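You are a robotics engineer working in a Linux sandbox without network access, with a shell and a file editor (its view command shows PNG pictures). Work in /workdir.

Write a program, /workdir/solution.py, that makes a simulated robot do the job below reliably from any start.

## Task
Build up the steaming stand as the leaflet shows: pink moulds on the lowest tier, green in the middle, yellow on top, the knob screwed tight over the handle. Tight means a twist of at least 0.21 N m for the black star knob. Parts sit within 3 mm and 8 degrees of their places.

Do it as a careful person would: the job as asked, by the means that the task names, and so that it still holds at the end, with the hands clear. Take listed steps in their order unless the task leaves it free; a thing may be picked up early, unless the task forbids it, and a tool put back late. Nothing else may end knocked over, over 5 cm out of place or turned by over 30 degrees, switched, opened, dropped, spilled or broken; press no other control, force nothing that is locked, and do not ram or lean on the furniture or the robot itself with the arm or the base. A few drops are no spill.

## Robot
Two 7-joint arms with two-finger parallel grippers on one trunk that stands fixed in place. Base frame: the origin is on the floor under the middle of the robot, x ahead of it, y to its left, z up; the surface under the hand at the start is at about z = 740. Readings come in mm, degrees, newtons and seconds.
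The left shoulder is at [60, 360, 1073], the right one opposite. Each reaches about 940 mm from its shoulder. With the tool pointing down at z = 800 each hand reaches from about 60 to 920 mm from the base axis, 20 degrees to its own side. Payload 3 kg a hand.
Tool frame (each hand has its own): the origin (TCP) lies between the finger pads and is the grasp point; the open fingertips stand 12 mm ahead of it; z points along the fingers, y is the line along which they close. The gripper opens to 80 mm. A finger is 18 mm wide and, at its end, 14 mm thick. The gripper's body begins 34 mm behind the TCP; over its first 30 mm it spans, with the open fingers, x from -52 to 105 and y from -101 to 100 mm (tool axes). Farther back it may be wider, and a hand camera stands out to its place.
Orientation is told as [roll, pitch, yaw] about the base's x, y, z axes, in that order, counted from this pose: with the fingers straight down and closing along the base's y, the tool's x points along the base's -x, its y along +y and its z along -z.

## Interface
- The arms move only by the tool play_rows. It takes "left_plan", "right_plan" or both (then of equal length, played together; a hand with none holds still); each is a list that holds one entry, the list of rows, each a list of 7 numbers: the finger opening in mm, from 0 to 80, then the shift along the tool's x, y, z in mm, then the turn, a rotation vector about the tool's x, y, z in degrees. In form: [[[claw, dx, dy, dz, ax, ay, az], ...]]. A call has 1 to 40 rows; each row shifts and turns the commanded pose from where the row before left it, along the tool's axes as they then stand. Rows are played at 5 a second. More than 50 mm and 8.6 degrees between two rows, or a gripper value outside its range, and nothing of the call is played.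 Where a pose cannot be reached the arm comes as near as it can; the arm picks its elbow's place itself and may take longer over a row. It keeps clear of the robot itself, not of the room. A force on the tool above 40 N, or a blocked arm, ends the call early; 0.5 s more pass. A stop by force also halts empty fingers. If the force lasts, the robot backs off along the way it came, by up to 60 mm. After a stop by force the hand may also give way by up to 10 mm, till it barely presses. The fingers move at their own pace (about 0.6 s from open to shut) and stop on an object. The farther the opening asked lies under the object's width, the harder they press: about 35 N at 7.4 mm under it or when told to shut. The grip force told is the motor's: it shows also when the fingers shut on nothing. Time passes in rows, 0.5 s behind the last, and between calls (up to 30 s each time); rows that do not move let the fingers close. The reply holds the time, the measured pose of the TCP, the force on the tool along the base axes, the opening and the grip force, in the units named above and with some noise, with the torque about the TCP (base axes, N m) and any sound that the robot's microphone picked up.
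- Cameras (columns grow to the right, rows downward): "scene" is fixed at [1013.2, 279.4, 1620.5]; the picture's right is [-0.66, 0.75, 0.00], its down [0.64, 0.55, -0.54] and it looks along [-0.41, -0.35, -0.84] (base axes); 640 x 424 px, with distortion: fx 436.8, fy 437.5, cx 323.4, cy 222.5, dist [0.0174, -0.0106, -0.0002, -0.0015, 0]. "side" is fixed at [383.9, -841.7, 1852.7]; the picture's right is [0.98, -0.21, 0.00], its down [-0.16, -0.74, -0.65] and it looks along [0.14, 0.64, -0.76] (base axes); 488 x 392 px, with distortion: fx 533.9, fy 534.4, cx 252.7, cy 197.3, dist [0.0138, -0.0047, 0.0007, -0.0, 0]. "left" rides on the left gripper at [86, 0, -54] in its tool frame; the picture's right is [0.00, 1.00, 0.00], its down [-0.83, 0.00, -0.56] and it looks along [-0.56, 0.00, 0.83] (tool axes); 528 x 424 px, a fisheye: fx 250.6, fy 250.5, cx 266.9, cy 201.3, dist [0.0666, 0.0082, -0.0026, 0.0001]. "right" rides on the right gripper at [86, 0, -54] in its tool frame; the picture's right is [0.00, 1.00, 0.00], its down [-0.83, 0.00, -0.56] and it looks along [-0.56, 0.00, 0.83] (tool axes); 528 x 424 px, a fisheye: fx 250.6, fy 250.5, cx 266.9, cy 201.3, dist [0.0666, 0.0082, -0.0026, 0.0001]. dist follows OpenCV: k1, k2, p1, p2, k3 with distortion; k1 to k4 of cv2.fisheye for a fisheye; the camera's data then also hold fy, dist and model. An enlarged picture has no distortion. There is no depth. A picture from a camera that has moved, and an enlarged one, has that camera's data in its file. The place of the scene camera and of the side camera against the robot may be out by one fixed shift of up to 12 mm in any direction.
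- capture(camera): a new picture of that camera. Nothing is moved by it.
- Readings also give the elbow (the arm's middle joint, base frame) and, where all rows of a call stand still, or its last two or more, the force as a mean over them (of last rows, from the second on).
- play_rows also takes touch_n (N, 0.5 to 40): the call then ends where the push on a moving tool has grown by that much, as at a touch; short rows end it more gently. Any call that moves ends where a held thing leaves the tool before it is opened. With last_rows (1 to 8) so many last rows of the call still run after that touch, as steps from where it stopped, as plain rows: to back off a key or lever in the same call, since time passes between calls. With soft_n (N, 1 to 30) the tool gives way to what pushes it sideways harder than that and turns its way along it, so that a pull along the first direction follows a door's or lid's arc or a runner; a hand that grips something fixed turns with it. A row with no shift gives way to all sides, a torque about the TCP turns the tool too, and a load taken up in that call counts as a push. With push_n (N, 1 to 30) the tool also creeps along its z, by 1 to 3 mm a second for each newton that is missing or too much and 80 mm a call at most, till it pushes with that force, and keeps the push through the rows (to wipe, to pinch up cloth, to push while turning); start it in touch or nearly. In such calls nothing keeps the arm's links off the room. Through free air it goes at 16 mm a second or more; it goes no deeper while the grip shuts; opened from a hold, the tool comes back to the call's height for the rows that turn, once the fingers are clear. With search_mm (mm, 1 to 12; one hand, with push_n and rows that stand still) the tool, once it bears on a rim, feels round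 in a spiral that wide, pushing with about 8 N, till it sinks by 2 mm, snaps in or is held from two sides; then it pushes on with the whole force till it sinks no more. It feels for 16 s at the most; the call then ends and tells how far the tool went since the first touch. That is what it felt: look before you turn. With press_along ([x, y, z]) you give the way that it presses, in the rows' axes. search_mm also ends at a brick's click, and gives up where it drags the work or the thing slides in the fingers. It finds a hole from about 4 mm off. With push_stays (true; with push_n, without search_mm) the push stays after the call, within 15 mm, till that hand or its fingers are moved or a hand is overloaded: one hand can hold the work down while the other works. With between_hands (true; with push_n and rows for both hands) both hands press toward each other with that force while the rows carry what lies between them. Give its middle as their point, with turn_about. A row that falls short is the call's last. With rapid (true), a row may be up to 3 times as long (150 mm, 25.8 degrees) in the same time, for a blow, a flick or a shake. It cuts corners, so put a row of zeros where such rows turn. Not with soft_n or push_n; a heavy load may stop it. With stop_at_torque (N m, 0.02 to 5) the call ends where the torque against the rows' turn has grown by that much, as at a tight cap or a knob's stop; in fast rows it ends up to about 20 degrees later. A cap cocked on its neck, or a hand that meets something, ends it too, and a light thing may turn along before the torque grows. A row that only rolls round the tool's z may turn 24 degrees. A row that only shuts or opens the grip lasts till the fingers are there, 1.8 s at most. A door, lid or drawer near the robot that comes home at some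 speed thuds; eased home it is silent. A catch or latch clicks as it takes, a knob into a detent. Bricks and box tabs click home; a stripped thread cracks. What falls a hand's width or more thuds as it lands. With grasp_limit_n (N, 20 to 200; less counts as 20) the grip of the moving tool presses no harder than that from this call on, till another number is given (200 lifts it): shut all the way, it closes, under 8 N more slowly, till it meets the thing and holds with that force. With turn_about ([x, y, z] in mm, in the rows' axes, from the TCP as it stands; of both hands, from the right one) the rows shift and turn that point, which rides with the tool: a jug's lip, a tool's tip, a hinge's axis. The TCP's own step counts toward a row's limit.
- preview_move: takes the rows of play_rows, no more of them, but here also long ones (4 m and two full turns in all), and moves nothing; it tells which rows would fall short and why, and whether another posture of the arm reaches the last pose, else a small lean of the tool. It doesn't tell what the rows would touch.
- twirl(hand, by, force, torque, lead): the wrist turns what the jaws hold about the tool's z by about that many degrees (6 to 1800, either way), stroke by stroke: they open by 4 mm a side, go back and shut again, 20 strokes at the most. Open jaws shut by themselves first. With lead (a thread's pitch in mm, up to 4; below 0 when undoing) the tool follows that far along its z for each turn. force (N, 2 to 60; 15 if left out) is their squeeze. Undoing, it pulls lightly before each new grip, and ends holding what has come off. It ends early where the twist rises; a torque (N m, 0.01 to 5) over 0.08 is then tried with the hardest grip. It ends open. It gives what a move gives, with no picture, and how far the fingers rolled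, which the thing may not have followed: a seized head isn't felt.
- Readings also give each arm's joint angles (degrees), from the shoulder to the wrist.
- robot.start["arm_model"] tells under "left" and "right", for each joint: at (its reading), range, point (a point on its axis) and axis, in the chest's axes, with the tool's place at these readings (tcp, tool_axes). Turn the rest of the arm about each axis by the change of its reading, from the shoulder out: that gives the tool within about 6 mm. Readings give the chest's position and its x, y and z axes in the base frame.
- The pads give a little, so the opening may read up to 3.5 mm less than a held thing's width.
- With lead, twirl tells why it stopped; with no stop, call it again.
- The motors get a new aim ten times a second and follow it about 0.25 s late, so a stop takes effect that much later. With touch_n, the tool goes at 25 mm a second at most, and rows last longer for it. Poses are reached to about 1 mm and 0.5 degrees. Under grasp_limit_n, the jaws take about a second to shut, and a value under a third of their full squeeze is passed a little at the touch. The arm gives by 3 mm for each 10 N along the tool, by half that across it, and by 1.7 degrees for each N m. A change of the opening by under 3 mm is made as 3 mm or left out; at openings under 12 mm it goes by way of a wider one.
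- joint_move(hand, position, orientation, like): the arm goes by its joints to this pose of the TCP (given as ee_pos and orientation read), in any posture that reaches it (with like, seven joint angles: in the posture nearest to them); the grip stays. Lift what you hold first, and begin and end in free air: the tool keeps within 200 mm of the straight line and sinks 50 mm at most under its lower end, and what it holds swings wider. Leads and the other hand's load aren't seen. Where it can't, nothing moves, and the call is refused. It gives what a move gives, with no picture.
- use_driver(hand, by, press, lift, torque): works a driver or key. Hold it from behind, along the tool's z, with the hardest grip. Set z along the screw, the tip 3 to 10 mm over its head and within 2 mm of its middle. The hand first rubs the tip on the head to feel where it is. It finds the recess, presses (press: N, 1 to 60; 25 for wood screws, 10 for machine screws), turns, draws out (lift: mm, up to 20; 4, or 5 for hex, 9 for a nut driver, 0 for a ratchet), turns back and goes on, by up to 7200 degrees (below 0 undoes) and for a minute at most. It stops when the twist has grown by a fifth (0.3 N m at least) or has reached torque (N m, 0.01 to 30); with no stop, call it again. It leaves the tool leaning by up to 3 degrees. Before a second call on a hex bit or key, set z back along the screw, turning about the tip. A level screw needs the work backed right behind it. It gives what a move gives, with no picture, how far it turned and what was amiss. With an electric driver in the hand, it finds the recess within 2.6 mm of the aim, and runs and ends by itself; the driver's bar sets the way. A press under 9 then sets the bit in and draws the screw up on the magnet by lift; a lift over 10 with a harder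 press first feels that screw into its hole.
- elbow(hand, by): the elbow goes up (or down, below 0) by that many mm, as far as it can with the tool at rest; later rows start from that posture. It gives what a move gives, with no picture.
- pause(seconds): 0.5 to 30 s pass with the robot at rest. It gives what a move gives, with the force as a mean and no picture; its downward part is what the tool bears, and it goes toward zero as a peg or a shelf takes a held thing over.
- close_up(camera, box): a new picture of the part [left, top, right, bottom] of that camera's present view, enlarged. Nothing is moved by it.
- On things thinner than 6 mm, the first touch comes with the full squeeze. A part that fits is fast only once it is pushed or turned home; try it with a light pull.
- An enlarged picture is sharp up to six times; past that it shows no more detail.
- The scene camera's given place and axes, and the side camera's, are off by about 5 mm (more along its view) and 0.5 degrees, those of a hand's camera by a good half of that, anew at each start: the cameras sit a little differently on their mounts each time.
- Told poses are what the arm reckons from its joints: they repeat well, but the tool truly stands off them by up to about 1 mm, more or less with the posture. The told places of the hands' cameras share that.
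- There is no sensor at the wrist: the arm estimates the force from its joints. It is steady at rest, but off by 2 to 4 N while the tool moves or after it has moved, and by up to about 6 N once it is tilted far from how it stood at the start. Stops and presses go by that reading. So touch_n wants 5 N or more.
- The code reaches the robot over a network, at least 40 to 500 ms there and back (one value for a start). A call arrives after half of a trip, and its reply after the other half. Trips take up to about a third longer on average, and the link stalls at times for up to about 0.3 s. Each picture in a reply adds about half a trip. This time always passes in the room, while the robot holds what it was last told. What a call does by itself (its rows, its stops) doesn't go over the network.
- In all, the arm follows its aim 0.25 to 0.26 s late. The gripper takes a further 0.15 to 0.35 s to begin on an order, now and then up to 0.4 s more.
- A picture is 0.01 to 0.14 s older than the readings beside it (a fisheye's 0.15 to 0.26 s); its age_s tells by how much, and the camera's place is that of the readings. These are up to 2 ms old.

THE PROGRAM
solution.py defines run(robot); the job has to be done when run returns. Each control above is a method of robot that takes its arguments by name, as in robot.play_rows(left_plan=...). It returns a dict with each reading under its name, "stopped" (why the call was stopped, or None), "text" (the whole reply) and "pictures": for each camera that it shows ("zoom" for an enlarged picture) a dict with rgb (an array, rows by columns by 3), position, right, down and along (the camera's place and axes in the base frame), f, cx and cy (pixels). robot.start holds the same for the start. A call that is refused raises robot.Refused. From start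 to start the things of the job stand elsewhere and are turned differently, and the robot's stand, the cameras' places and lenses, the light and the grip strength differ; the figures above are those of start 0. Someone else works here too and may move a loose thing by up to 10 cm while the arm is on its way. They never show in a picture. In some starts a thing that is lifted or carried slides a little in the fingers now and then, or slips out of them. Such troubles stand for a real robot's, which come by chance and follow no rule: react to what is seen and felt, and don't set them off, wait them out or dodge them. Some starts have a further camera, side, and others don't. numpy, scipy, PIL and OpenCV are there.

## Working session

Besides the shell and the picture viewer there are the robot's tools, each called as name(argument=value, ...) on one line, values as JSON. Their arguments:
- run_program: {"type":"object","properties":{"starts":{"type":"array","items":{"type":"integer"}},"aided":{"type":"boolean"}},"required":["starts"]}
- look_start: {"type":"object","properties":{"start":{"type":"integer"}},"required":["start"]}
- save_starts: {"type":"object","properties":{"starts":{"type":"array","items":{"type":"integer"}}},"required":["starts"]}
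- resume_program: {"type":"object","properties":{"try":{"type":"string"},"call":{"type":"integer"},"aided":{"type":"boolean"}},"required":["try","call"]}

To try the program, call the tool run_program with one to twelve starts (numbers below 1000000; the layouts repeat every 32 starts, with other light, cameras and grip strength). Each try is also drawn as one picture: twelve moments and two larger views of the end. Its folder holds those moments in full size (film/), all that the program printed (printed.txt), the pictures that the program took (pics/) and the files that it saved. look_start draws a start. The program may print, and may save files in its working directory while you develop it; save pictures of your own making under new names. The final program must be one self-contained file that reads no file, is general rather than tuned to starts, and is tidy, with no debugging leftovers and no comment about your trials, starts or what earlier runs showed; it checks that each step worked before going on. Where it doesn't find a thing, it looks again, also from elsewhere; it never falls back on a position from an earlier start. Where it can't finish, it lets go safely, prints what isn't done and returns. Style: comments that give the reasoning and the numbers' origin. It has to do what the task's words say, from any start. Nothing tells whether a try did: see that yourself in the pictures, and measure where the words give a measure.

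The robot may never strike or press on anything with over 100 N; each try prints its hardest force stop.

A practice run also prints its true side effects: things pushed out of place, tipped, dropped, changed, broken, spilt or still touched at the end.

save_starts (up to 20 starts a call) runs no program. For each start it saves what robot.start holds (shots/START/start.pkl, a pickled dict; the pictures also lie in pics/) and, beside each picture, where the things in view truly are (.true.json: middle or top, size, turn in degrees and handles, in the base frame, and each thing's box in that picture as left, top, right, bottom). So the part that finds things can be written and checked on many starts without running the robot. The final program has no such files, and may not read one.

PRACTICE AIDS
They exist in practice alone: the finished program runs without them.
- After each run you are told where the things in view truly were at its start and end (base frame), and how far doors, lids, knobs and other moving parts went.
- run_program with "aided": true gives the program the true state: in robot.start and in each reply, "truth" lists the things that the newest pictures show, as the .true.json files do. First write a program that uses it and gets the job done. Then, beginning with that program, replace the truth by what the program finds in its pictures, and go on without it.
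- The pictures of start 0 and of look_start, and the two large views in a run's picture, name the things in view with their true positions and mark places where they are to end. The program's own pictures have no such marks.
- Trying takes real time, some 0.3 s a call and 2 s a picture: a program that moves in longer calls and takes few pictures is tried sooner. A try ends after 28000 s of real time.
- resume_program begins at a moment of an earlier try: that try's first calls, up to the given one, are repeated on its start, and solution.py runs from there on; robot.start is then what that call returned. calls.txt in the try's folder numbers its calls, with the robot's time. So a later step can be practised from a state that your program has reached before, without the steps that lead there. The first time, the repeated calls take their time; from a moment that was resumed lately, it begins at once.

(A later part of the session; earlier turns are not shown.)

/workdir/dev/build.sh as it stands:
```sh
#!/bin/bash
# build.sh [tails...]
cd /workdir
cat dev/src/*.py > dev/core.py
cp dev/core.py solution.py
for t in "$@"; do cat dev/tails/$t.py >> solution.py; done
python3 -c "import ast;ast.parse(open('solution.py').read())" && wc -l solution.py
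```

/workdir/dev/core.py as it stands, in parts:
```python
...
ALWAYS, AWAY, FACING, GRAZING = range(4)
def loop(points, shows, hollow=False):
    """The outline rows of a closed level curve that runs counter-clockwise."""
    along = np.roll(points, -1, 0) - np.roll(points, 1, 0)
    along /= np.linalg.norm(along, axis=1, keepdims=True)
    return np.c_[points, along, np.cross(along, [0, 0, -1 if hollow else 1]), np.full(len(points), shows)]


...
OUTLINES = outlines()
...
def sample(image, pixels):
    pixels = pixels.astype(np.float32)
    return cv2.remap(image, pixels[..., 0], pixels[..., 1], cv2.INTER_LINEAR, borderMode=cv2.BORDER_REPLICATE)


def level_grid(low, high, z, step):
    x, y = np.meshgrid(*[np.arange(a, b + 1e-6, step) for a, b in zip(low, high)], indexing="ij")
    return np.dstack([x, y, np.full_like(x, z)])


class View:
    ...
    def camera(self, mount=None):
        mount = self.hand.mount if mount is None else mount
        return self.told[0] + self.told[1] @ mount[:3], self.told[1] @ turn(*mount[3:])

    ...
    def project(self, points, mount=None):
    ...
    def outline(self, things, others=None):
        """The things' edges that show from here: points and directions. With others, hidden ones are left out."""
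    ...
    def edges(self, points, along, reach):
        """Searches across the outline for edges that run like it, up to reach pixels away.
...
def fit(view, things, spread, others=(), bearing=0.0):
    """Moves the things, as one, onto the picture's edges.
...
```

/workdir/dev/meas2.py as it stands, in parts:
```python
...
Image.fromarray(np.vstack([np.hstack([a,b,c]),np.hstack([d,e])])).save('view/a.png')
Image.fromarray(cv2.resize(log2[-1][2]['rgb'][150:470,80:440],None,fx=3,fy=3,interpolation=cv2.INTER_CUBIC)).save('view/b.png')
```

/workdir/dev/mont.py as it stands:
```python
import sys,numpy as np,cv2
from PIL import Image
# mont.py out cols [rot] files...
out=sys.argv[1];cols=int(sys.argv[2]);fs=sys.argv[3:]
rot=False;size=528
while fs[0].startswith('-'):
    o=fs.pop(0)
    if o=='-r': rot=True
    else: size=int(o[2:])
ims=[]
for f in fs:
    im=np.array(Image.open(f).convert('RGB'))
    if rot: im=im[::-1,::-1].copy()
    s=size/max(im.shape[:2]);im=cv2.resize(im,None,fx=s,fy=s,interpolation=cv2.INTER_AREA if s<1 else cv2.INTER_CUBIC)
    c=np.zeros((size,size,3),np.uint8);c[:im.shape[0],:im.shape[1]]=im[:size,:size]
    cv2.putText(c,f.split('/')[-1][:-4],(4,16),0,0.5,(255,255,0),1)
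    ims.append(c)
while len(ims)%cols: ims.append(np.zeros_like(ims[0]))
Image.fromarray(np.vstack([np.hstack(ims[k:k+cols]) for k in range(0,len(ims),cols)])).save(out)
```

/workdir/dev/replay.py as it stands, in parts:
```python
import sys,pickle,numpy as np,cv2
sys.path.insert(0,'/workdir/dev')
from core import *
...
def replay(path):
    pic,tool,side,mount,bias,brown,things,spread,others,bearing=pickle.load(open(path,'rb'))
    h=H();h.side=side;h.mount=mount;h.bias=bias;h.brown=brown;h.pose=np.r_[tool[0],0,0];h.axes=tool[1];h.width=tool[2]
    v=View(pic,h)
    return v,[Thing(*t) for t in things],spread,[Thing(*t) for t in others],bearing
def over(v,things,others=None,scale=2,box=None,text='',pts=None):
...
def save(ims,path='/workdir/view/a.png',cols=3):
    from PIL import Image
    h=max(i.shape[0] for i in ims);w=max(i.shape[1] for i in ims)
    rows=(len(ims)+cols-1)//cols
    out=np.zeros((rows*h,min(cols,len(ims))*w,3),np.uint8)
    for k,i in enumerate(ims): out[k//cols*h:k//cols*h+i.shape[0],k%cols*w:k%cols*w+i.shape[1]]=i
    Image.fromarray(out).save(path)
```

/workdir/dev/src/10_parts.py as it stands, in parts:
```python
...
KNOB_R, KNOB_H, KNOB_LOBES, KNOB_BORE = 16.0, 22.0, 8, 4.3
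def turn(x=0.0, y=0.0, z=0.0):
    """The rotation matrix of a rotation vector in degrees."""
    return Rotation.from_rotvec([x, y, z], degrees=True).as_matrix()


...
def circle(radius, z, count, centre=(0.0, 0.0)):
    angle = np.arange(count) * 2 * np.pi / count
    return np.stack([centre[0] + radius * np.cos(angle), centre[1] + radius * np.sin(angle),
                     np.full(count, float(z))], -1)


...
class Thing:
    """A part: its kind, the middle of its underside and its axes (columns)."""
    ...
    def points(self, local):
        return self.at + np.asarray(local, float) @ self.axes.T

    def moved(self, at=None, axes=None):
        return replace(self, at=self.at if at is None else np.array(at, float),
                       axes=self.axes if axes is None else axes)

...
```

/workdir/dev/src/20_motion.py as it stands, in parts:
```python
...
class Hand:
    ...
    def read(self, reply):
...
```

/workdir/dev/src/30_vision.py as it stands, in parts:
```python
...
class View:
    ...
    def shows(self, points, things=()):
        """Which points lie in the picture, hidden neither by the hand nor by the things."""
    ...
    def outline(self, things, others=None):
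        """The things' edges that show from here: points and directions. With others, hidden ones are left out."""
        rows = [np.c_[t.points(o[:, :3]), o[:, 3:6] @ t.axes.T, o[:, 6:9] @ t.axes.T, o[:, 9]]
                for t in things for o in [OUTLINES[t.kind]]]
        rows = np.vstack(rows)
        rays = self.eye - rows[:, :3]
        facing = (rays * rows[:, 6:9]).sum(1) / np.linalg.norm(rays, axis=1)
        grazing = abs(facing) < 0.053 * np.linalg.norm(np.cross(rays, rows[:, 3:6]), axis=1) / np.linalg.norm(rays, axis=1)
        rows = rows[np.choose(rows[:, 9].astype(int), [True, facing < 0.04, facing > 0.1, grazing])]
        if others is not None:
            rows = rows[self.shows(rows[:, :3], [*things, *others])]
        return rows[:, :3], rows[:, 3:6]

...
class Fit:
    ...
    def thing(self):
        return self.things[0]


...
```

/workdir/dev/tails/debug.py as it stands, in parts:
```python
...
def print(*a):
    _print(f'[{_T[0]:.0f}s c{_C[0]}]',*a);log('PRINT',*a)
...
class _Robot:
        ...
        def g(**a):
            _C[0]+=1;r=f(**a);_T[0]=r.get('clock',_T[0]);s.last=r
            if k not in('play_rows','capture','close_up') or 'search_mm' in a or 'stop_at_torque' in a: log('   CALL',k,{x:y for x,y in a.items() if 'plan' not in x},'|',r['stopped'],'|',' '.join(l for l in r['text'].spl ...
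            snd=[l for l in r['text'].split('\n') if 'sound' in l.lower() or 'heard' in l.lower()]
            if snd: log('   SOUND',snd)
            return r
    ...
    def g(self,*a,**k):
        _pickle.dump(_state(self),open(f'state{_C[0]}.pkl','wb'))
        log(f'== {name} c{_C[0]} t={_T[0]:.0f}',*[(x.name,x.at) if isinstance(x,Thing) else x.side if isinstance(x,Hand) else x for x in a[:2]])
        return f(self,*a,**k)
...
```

run_program(starts=[1], aided=true)

```text
start 1: the program ran to its end; ended at 568 s after 503 calls; force stops 0; side effects: ss pink2 is still touched; picture: runs/013_start1/film.png
truly, at the start (base frame, mm): steaming stand base middle [666.0, -139.0, 837.0], turned -91.0 degrees; pink nest mould middle [471.0, -121.0, 753.0], turned -141.0 degrees; pink nest mould middle [855.0, -400.0, 753.0], turned -82.0 degrees; pink nest mould middle [723.0, 124.0, 753.0], turned 93.0 degrees; pink nest mould middle [372.0, -253.0, 753.0], turned 63.0 degrees; steaming tier middle [851.0, 0.0, 763.0], turned -90.0 degrees; green nest mould middle [649.0, 101.0, 753.0], turned -91.0 degrees; green nest mould middle [615.0, -411.0, 753.0], turned -5.0 degrees; green nest mould middle [708.0, -276.0, 753.0], turned 51.0 degrees; green nest mould middle [731.0, 15.0, 753.0], turned 111.0 degrees; steaming tier middle [851.0, -260.0, 763.0], turned -90.0 degrees; yellow nest mould middle [544.0, -5.0, 753.0], turned -78.0 degrees; yellow nest mould middle [557.0, -285.0, 753.0], turned 63.0 degrees; yellow nest mould middle [748.0, -414.0, 753.0], turned -89.0 degrees; yellow nest mould middle [632.0, -5.0, 753.0], turned 95.0 degrees; wooden lifting handle middle [449.0, 4.0, 747.0], turned -73.0 degrees
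truly, at the end (base frame, mm): steaming stand base middle [667.0, -139.0, 837.0], turned -91.0 degrees; pink nest mould middle [471.0, -121.0, 753.0], turned -141.0 degrees; pink nest mould middle [519.0, 120.0, 753.0], turned -83.0 degrees; pink nest mould middle [724.0, 124.0, 753.0], turned 93.0 degrees; pink nest mould middle [627.0, -178.0, 775.0], turned 63.0 degrees; steaming tier middle [851.0, 0.0, 763.0], turned -90.0 degrees; green nest mould middle [649.0, 101.0, 753.0], turned -91.0 degrees; green nest mould middle [615.0, -411.0, 753.0], turned -5.0 degrees; green nest mould middle [708.0, -276.0, 753.0], turned 51.0 degrees; green nest mould middle [731.0, 15.0, 753.0], turned 111.0 degrees; steaming tier middle [851.0, -260.0, 763.0], turned -90.0 degrees; yellow nest mould middle [544.0, -5.0, 753.0], turned -78.0 degrees; yellow nest mould middle [557.0, -285.0, 753.0], turned 63.0 degrees; yellow nest mould middle [748.0, -414.0, 753.0], turned -89.0 degrees; yellow nest mould middle [632.0, -5.0, 753.0], turned 95.0 degrees; wooden lifting handle middle [449.0, 4.0, 747.0], turned -73.0 degrees
[149s c126] Setback: the pink mould does not sit in its ring.
[366s c334] Setback: the right arm finds no way with the pink mould.
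[568s c503] Setback: the left arm finds no way with the pink mould.
[568s c503] Not done the left arm finds no way with the pink mould
```

```bash
cd /workdir; awk '/== advance/{c++} c==1' runs/013_start1/log.txt | head -48 | cut -c1-200; grep -c view runs/013_start1/log.txt; grep "^view" runs/013_start1/log.txt | head -8| cut -c1-200
```

```text
== advance c112 t=126
== pick c112 t=126 left ('pink mould', array([ 372.08, -252.37,  740.  ]))
  play c113 left 18  -> [ 368.8  -250.8   817.67   -0.24   12.  ] w 80.0 F [ 1.3 -0.8  0.5] 
fit 86 left pink mould 1 m 1.0 s 1.0 at [ 372.75 -254.14  740.  ] yaw 0.0 lean 0.0 d [-0.59 -0.51  0.  ]
  play c115 left 2  -> [ 372.2  -254.2   805.27   -0.16   12.  ] w 64.0 F [-0.5  1.6  0.6] 
  play c116 left 2 {'touch_n': 7.0} -> [ 372.5  -254.1   765.17    0.36   11.7 ] w 64.0 F [0.8 0.2 2. ] 
  play c117 left 1  -> [ 372.7  -254.    765.37    0.42   12.1 ] w 52.6 F [-1.2  1.5  2.5] 
  play c118 left 1  -> [ 372.7  -254.    765.37    0.42   12.1 ] w 52.6 F [-1.1  1.6  2.4] 
  play c119 left 8  -> [ 625.4  -180.3   831.87    0.32   12.2 ] w 52.6 F [-0.7  1.   0.4] 
fit 87 left pink mould 1 m 0.75 s 0.92 at [ 623.68 -180.91  803.82] yaw -0.42 lean 0.74 d [-1.81 -0.66 -2.68]
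fit 88 left pink mould 1 m 0.71 s 0.9 at [ 623.74 -180.88  803.86] yaw 0.94 lean 0.85 d [-1.75 -0.63 -2.64]
fit 89 left tier 1 m 0.88 s 0.75 at [ 666.93 -139.3   768.  ] yaw -1.18 lean 0.0 d [1.19 1.16 0.  ]
mould off [-2.43 -2.44 41.82]
  play c121 left 4  -> [ 627.5  -178.    804.27    0.78   11.5 ] w 52.6 F [0.2 0.8 2. ] 
  play c122 left 2 {'touch_n': 7.0} -> [ 627.7  -178.7   790.87    0.72   12.2 ] w 52.6 F [-5.3  2.   3. ] 
  play c123 left 1  -> [ 628.2  -178.    789.77    0.72   12.2 ] w 63.6 F [-0.9 -0.6  2.5] 
  play c124 left 1  -> [ 628.2  -178.    789.87    0.72   12.2 ] w 63.6 F [-0.8 -0.4  2.5] 
  play c125 left 3  -> [ 628.   -178.5   845.37    0.72   12.2 ] w 63.6 F [ 0.2 -0.6 -0.1] 
fit 90 left tier 1 m 0.88 s 0.65 at [ 667.35 -139.5   768.  ] yaw -0.83 lean 0.0 d [ 0.42 -0.19  0.  ]
fit 91 left pink mould 1 m 0.86 s 1.0 at [ 625.66 -179.01  756.93] yaw 0.08 lean 2.64 d [-1.11 -0.1  -5.07]
seated 0.86 [-1.11 -0.1  -5.07] 2.64
PRINT Setback: the pink mould does not sit in its ring.
== recover c126 t=149
  play c127 right 2  -> [ 380.   -499.3  1050.62  180.3     0.2 ] w 80.0 F [-1.9  2.9  0.3] 
  play c128 left 1  -> [ 628.   -178.5   845.27    0.72   12.2 ] w 79.6 F [ 0.3 -0.4 -0.1] 
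  play c129 left 1  -> [ 628.   -178.5   845.27    0.72   12.2 ] w 79.6 F [ 0.1 -0.5 -0.1] 
  play c130 left 5  -> [ 627.3  -178.4   995.37    0.68   12.2 ] w 79.6 F [ 1.1 -0.8  0.7] 
  play c131 left 24  -> [ 381.4   500.9  1049.67  180.      0.  ] w 79.6 F [-1.8 -0.8  0.3] 
  play c132 right 19  -> [ 627.4  -104.3   986.32  319.78   24.9 ] w 80.0 F [-2.8  2.1  0.8] 
fit 92 right tier 1 m 0.81 s 0.93 at [ 667.65 -138.15  768.  ] yaw -0.89 lean 0.0 d [-0.17  0.65  0.  ]
  play c134 right 2  -> [ 625.6  -103.8   984.62  319.73   24.9 ] w 80.0 F [-3.   1.1  1.9] 
fit 94 right knob 1 m 0.36 s 1.0 at [ 487.95 -231.34  740.  ] yaw 34.05 lean 0.0 d [ 0.33 -0.54 -0.  ]
fit 95 right knob 1 m 0.15 s 0.75 at [688.72 234.   740.  ] yaw 0.82 lean 0.0 d [1.35 1.05 0.  ]
fit 96 right knob 1 m 0.22 s 0.73 at [ 940.88 -135.62  740.  ] yaw 23.92 lean 0.0 d [-0.99  0.93  0.  ]
fit 97 right knob 1 m 0.22 s 0.75 at [943.42  60.41 740.  ] yaw -1.53 lean 0.0 d [-0.7  -0.29 -0.  ]
view 93 right [ 665.87 -139.55 1068.51] missing {('mould', 'pink'): 1, ('knob', ''): 1} cpu 1.34
  play c140 right 5  -> [621.7   47.8  983.82 300.23  25.  ] w 80.0 F [-0.9  0.1  0.2] 
fit 99 right knob 1 m 0.43 s 0.72 at [ 487.05 -229.88  740.  ] yaw 35.37 lean 0.0 d [-0.99 -0.27 -0.  ]
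fit 100 right knob 1 m 0.26 s 0.72 at [939.12 -93.48 740.  ] yaw 0.21 lean 0.0 d [-1.17 -2.12 -0.  ]
fit 101 right knob 1 m 0.27 s 0.75 at [944.29  65.98 740.  ] yaw 20.25 lean 0.0 d [-0.25  0.33  0.  ]
fit 102 right knob 1 m 0.35 s 0.56 at [754.71 274.78 740.  ] yaw 17.54 lean 0.0 d [-0.83  0.64  0.  ]
fit 103 right knob 1 m 0.24 s 0.74 at [374.04 207.87 740.  ] yaw 8.91 lean 0.0 d [-0.   -1.53 -0.  ]
view 98 right [ 648.29    1.4  1067.82] missing {('mould', 'pink'): 1, ('knob', ''): 1} cpu 1.4
  play c147 right 9  -> [ 765.7  -170.7   985.52  359.99   25.2 ] w 80.0 F [-1.8  2.5  0.5] 
fit 105 right knob 1 m 0.47 s 0.63 at [ 488.23 -230.98  740.  ] yaw 34.17 lean 0.0 d [-0.97  0.56 -0.  ]
fit 106 right knob 1 m 0.21 s 1.0 at [ 941.26 -319.94  740.  ] yaw 35.38 lean 0.0 d [-1.44  0.85 -0.  ]
fit 107 right knob 1 m 0.17 s 1.0 at [ 947.41 -182.92  740.  ] yaw 31.1 lean 0.0 d [ 0.46 -0.13  0.  ]
fit 108 right knob 1 m 0.2 s 1.0 at [ 946.67 -234.12  740.  ] yaw 18.14 lean 0.0 d [ 0.47  2.43 -0.  ]
69
view 10 right [ 818.1  -169.95 1070.12] missing {('mould', 'pink'): 2, ('mould', 'yellow'): 1, ('handle', ''): 1, ('knob', ''): 1} cpu 2.19
view 17 right [ 480.28 -187.55 1068.62] missing {('knob', ''): 1} cpu 1.52
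view 21 left [ 482.69  169.25 1065.52] missing {('knob', ''): 1} cpu 1.23
view 28 left [ 817.98  168.23 1067.93] missing {('knob', ''): 1} cpu 1.14
view 35 left [ 650.53  297.79 1068.64] missing {('knob', ''): 1} cpu 0.96
view 42 right [ 401.18    2.75 1067.72] missing {('knob', ''): 1} cpu 0.92
view 47 right [ 647.3  -350.19 1069.32] missing {('knob', ''): 1} cpu 1.04
view 52 right [ 858.89    0.05 1067.42] missing {('knob', ''): 1} cpu 1.16
```

```bash
cd /workdir; R=runs/013_start1; grep "knob" $R/log.txt | awk '$8>0.0' | grep -E "at \[ 4[5-9]" | head -8 | cut -c1-140; python3 dev/mont.py view/a.png 3 $R/fit091.jpg $R/fit094.jpg $R/fit105.jpg $R/fit087.jpg $(grep -E "knob.*at \[ 4[5-9]" $R/log.txt | head -2 | awk -v R=$R '{printf "%s/fit%03d.jpg ",R,$2}')
```

```text
fit 19 right knob 1 m 0.37 s 1.0 at [ 454.14 -236.23  740.  ] yaw 35.68 lean 0.0 d [-0.38 -0.68 -0.  ]
fit 43 right knob 1 m 0.47 s 1.0 at [ 453.23 -234.53  740.  ] yaw 29.47 lean 0.0 d [-0.2   0.22 -0.  ]
fit 48 right knob 1 m 0.4 s 1.0 at [ 456.04 -236.83  740.  ] yaw 29.91 lean 0.0 d [-0.5  0.6 -0. ]
fit 58 right knob 1 m 0.38 s 0.73 at [ 454.9  -233.72  740.  ] yaw 28.4 lean 0.0 d [-0.25 -0.52 -0.  ]
fit 63 right knob 1 m 0.44 s 1.0 at [ 453.37 -236.54  740.  ] yaw 29.47 lean 0.0 d [ 0.75  0.95 -0.  ]
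fit 94 right knob 1 m 0.36 s 1.0 at [ 487.95 -231.34  740.  ] yaw 34.05 lean 0.0 d [ 0.33 -0.54 -0.  ]
fit 99 right knob 1 m 0.43 s 0.72 at [ 487.05 -229.88  740.  ] yaw 35.37 lean 0.0 d [-0.99 -0.27 -0.  ]
fit 105 right knob 1 m 0.47 s 0.63 at [ 488.23 -230.98  740.  ] yaw 34.17 lean 0.0 d [-0.97  0.56 -0.  ]
```

View /workdir/view/a.png

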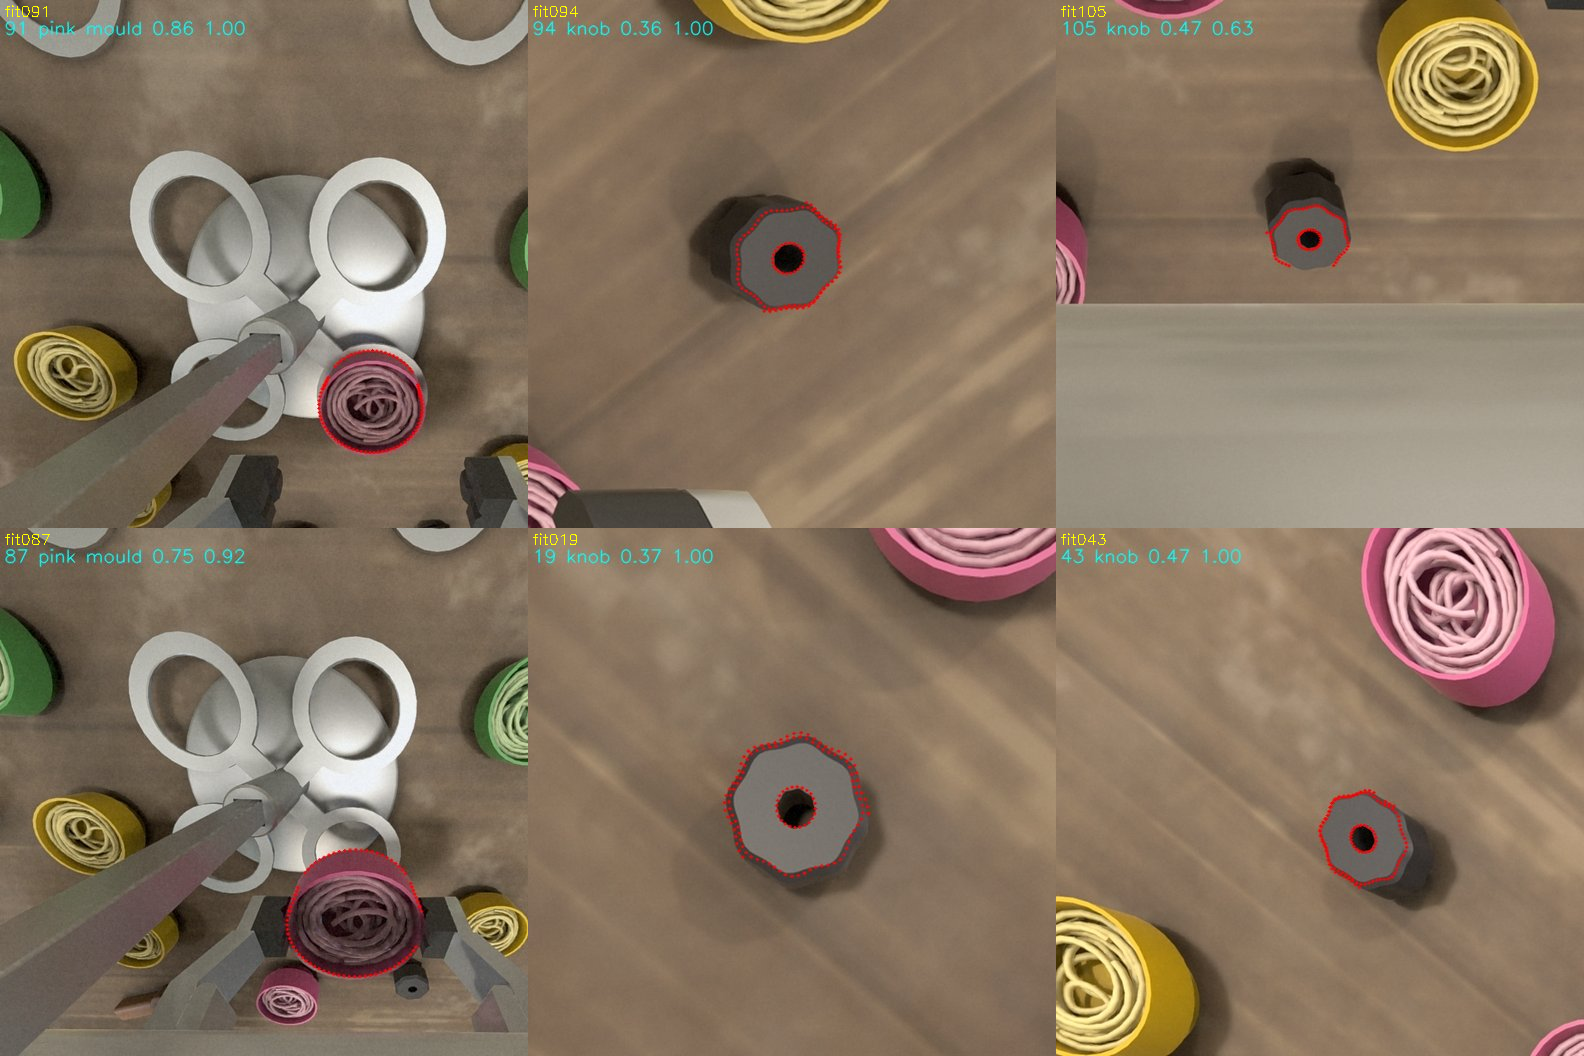

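```bash
cd /workdir; cat > /tmp/a.py <<'EOF'
import sys;sys.path.insert(0,'/workdir/dev')
from replay import *
R='/workdir/runs/013_start1'
for group in ((19,43,48,58,63),(94,99,105)):
    V=[]
    for n in group:
        v,t,s,o,b=replay(f'{R}/fit{n:03d}.pkl');f=fit(v,t,s,o,b)
        V.append((v,f.thing))
    # bore centre by darkness
    A=[];B=[]
    for v,t in V:
        c=v.project(t.points([0,0,KNOB_H]));g=cv2.GaussianBlur(v.rgb.astype(np.float32).mean(2),(0,0),0.8)
        r=np.linalg.norm(v.project(t.points(circle(7,KNOB_H,12)))-c,axis=1).min()
        yy,xx=np.mgrid[:528,:528];m=np.hypot(xx-c[0],yy-c[1])<r
        top=np.percentile(g[m],80);d=m&(g<top*0.7)
        cnt=max(cv2.findContours(d.astype(np.uint8),cv2.RETR_EXTERNAL,cv2.CHAIN_APPROX_NONE)[0],key=len)
        (u,w),ax,_=cv2.fitEllipse(cv2.convexHull(cnt)) 
        eye,axes=v.camera();p=v.picture
        ray=axes@np.array([(u-p['cx'])/p['f'],(w-p['cy'])/p['f'],1]);ray/=np.linalg.norm(ray)
        M=np.eye(3)-np.outer(ray,ray);A.append(M);B.append(M@eye)
    X=np.linalg.lstsq(np.vstack(A),np.concatenate(B),rcond=None)[0];print(X,np.vstack(A)@X-np.concatenate(B))
    if group[0]==19: X0,V0=X,V
ims=[]
for v,t in V0:
    grid=level_grid(X0[:2]-40,X0[:2]+40,X0[2],0.16)
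    im=sample((255*(v.rgb/255.)**0.55).astype(np.uint8),v.project(grid)).copy()
    for r in (4,12,16): cv2.circle(im,(250,250),int(r/0.16),(0,255,255),1)
    ray=v.eye-X0;cv2.putText(im,f'{ray[0]/ray[2]:.2f} {ray[1]/ray[2]:.2f}',(4,18),0,0.6,(255,255,0),1)
    ims.append(im)
save(ims)
EOF
python3 /tmp/a.py
```

```text
[ 454.11 -236.24  759.7 ] [-0.04  0.18 -0.03  0.36  0.24 -0.13 -0.3  -0.24  0.1   0.29 -0.41  0.13 -0.31  0.23 -0.08]
[ 486.22 -231.99  759.5 ] [-0.13  0.25 -0.    0.02 -0.14  0.1   0.11 -0.11 -0.1 ]
```

View /workdir/view/a.png

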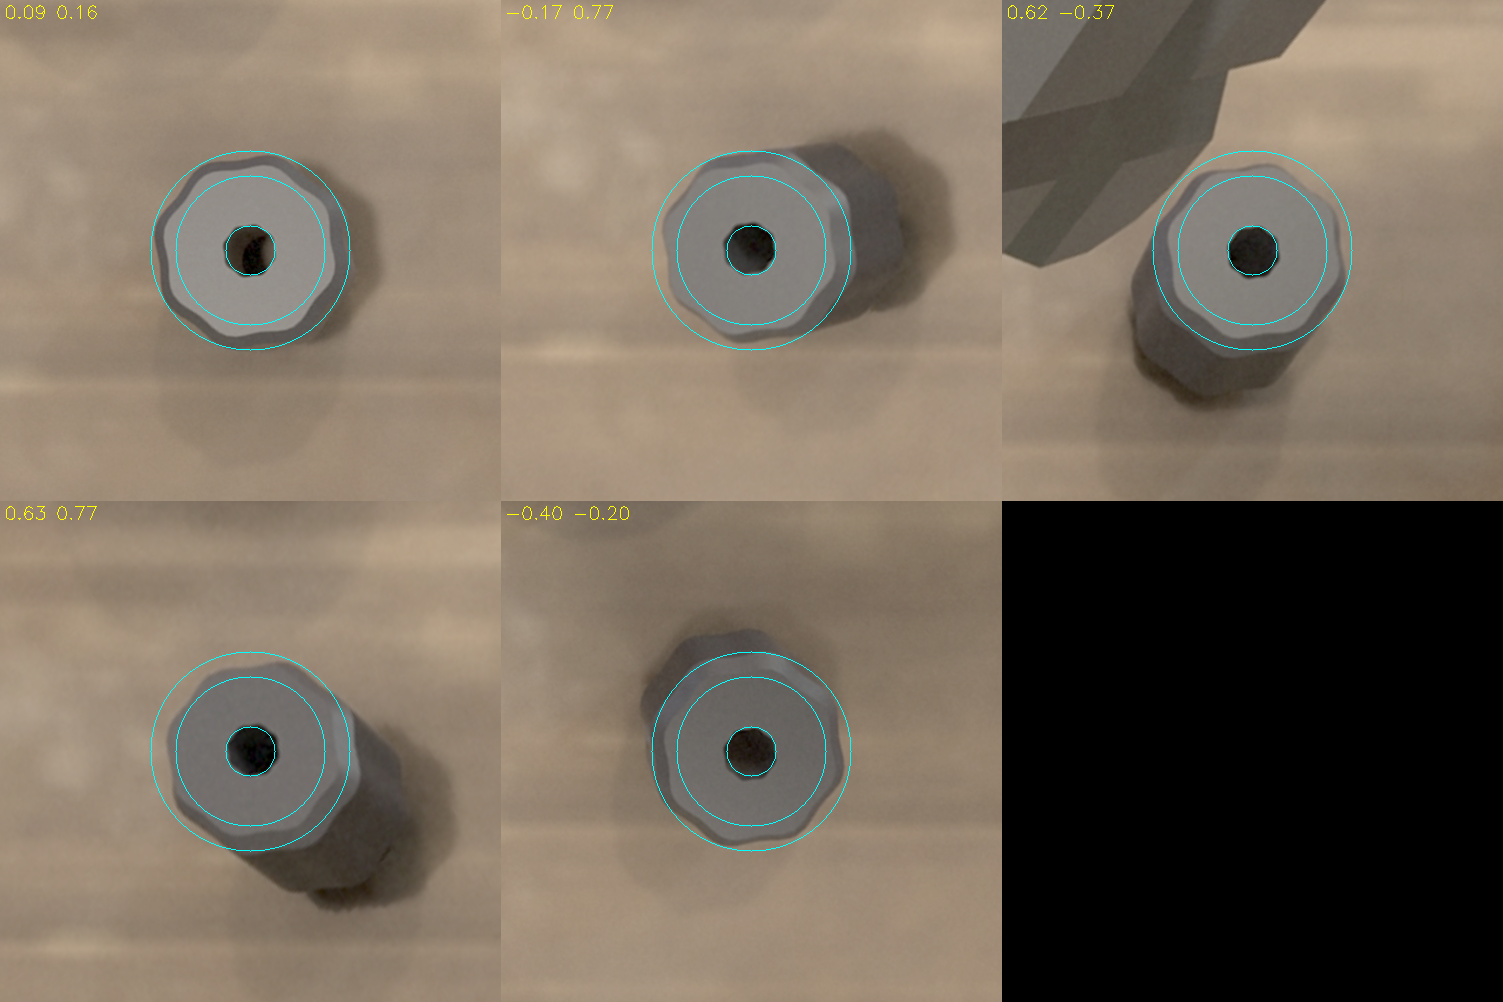

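```bash
cd /workdir; cat > dev/dims.py <<'EOF'
import sys;sys.path.insert(0,'/workdir/dev')
from replay import *
def dims(kind,build,p0,groups,scales=(5,4,3,2,2,1.5,1.5)):
    """groups: list of (thing, [views]); fits p and each group's x,y,yaw, each view's slip"""
    p0=np.array(p0,float);nv=sum(len(g[1]) for g in groups)
    x=np.r_[p0,np.zeros(3*len(groups)),np.zeros(3*nv)]
    def items(x):
        k=0
        for gi,(t,V) in enumerate(groups):
            g=x[len(p0)+3*gi:][:3]
            for v in V:
                s=x[len(p0)+3*len(groups)+3*k:][:3];k+=1
                yield v,t.moved(t.at+[g[0],g[1],0]+s,turn(z=g[2])@t.axes)
    for sc in scales:
        O=build(x[:len(p0)]);core.OUTLINES[kind]=O;data=[]
        for v,t in items(x):
            P,A=v.outline([t],());W=t.points(O[:,:3])
            idx=np.array([np.linalg.norm(W-q,axis=1).argmin() for q in P])
            px,nr,off,w=v.edges(P,A,2*sc+2)
            j=(w/(1+(off/sc)**2)).argmax(1);r=np.arange(len(j));o=off[r,j];ww=w[r,j]/(1+(o/sc)**2)
            data.append((idx,px+o[:,None]*nr,nr,np.sqrt(ww)))
        def res(x):
            O=build(x[:len(p0)])
            return np.concatenate([((v.project(t.points(O[d[0],:3]))-d[1])*d[2]).sum(1)*d[3] for (v,t),d in zip(items(x),data)]+[x[-3*nv:]/0.1,(x[:len(p0)]-p0)/1.0])
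        x=least_squares(res,x).x
    core.OUTLINES[kind]=build(x[:len(p0)])
    return x[:len(p0)],list(items(x))
EOF
cat > /tmp/a.py <<'EOF'
import sys;sys.path.insert(0,'/workdir/dev')
from dims import *
R='/workdir/runs/013_start1'
def st(r,z,a):
    P=circle(r,z,64);P[:,:2]*=1-a+a*np.cos(np.arange(64)*2*np.pi*8/64)[:,None];return P
def build(p):
    H,rt,a,rb,ch,zb,bore=p
    return np.vstack([loop(st(rt,H,a),ALWAYS),loop(st(rb,H-ch,a),ALWAYS),loop(st(rb,zb,a),FACING),loop(circle(bore,H,24),ALWAYS,hollow=True)])
G=[]
for grp,at,yaw in (((19,43,48,58,63),(454.11,-236.24,740),32),((94,99,105),(486.22,-231.99,740),34)):
    G.append((Thing('knob',np.array(at,float),turn(z=yaw)),[replay(f'{R}/fit{n:03d}.pkl')[0] for n in grp]))
p,it=dims('knob',build,[19.7,14.1,0.042,15.7,2,6,4.2],G);print(np.round(p,3).tolist())
ims=[]
for v,t in it:
    f=fit(v,[t],(2,2,0,0,0,3),());c=v.project(t.at+[0,0,12]);print(round(f.match,2),end=' ')
    ims.append(over(v,[t],(),2,(c[0]-95,c[1]-95,c[0]+95,c[1]+95)))
save(ims,cols=4)
EOF
python3 /tmp/a.py; grep -h "handle" runs/01[23]_start1/log.txt | grep "^fit" | awk '$7>0.3' | cut -c1-120
```

```text
[19.537, 14.1, 0.033, 15.876, 2.163, 6.569, 4.2]
0.87 0.95 0.91 0.86 1.0 0.86 0.91 0.91 fit 36 right handle 1 m 0.6 s 1.0 at [448.94   3.96 740.  ] yaw 107.58 lean 0.0 d [-0.02 -0.47 -0.  ]
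fit 11 right handle 1 m 0.31 s 0.63 at [479.96   1.69 740.  ] yaw 89.34 lean 0.0 d [ 3.86  0.39 -0.  ]
fit 18 right handle 1 m 0.62 s 1.0 at [448.87   3.85 740.  ] yaw 107.12 lean 0.0 d [ 0.34  0.15 -0.  ]
```

View /workdir/view/a.png

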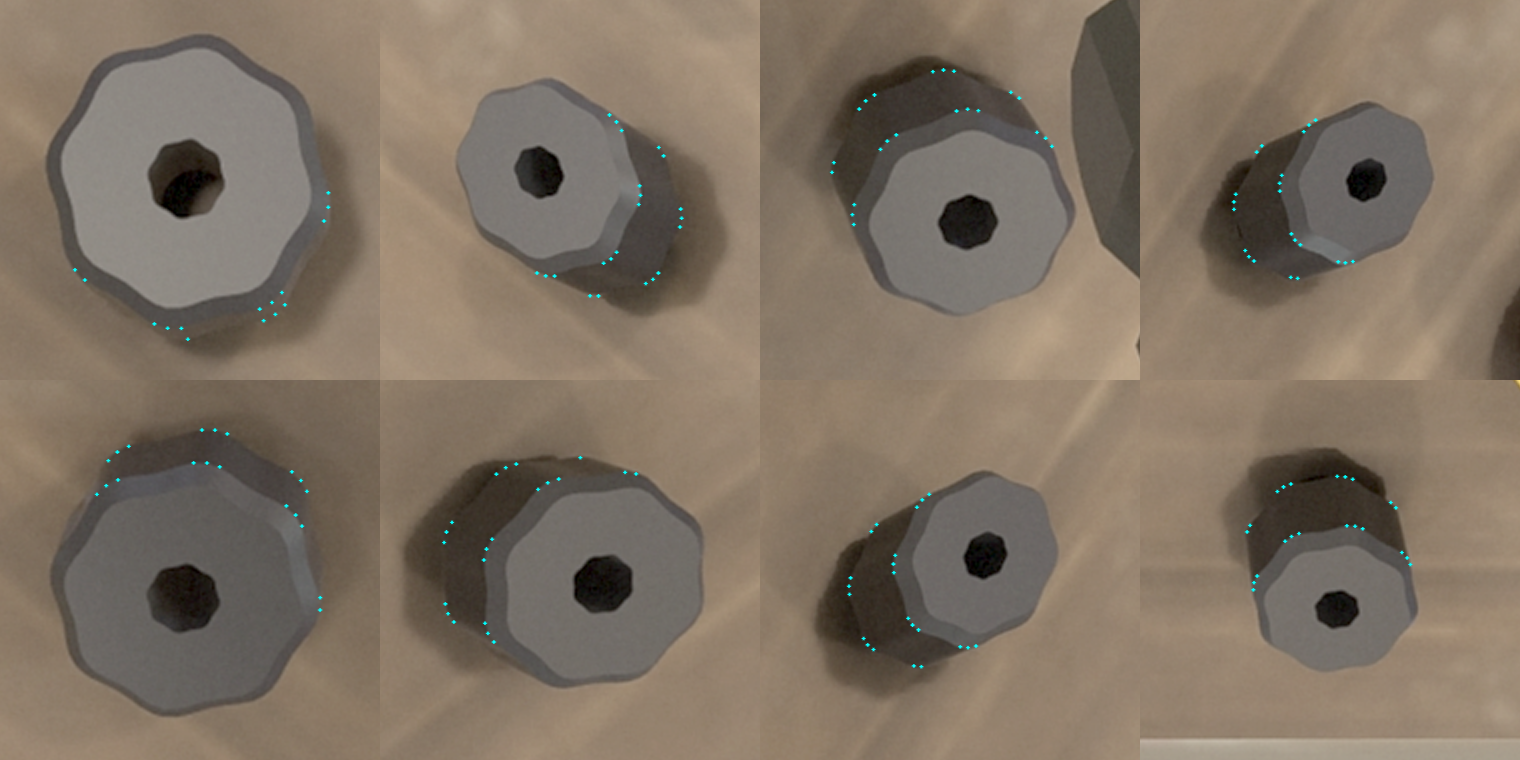

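```bash
cd /workdir; python3 - <<'EOF'
p='dev/src/30_vision.py';s=open(p).read()
s=s.replace('''            rows = rows[self.shows(rows[:, :3], [*things, *others])]
''','''            # The cylinder that stands for a knob would hide its own lobes.
            rows = rows[self.shows(rows[:, :3], [*others, *(t for t in things if t.kind != "knob")])]
''')
open(p,'w').write(s)
EOF
dev/build.sh debug; python3 /tmp/a.py;  python3 - <<'EOF'
import sys;sys.path.insert(0,'/workdir/dev')
from replay import *
from PIL import Image
ims=[np.array(Image.open('view/a.png'))]
L=[]
for p in ('runs/012_start1/fit036.pkl','runs/013_start1/fit018.pkl'):
    v,t,s,o,b=replay(p);f=fit(v,t,s,o,b);c=v.project(f.thing.at+[0,0,12]);print(f.match)
    L.append(over(v,f.things,(),2,(max(c[0]-190,0),max(c[1]-190,0),c[0]+190,c[1]+190)))
save(L,'view/b.png')
EOF
```

```text
1346 solution.py
[19.763, 14.056, 0.032, 15.966, 2.216, 6.682, 3.954]
0.98 0.9 0.94 0.92 0.99 0.88 0.97 0.94 0.6039603960396039
0.6176470588235294
```

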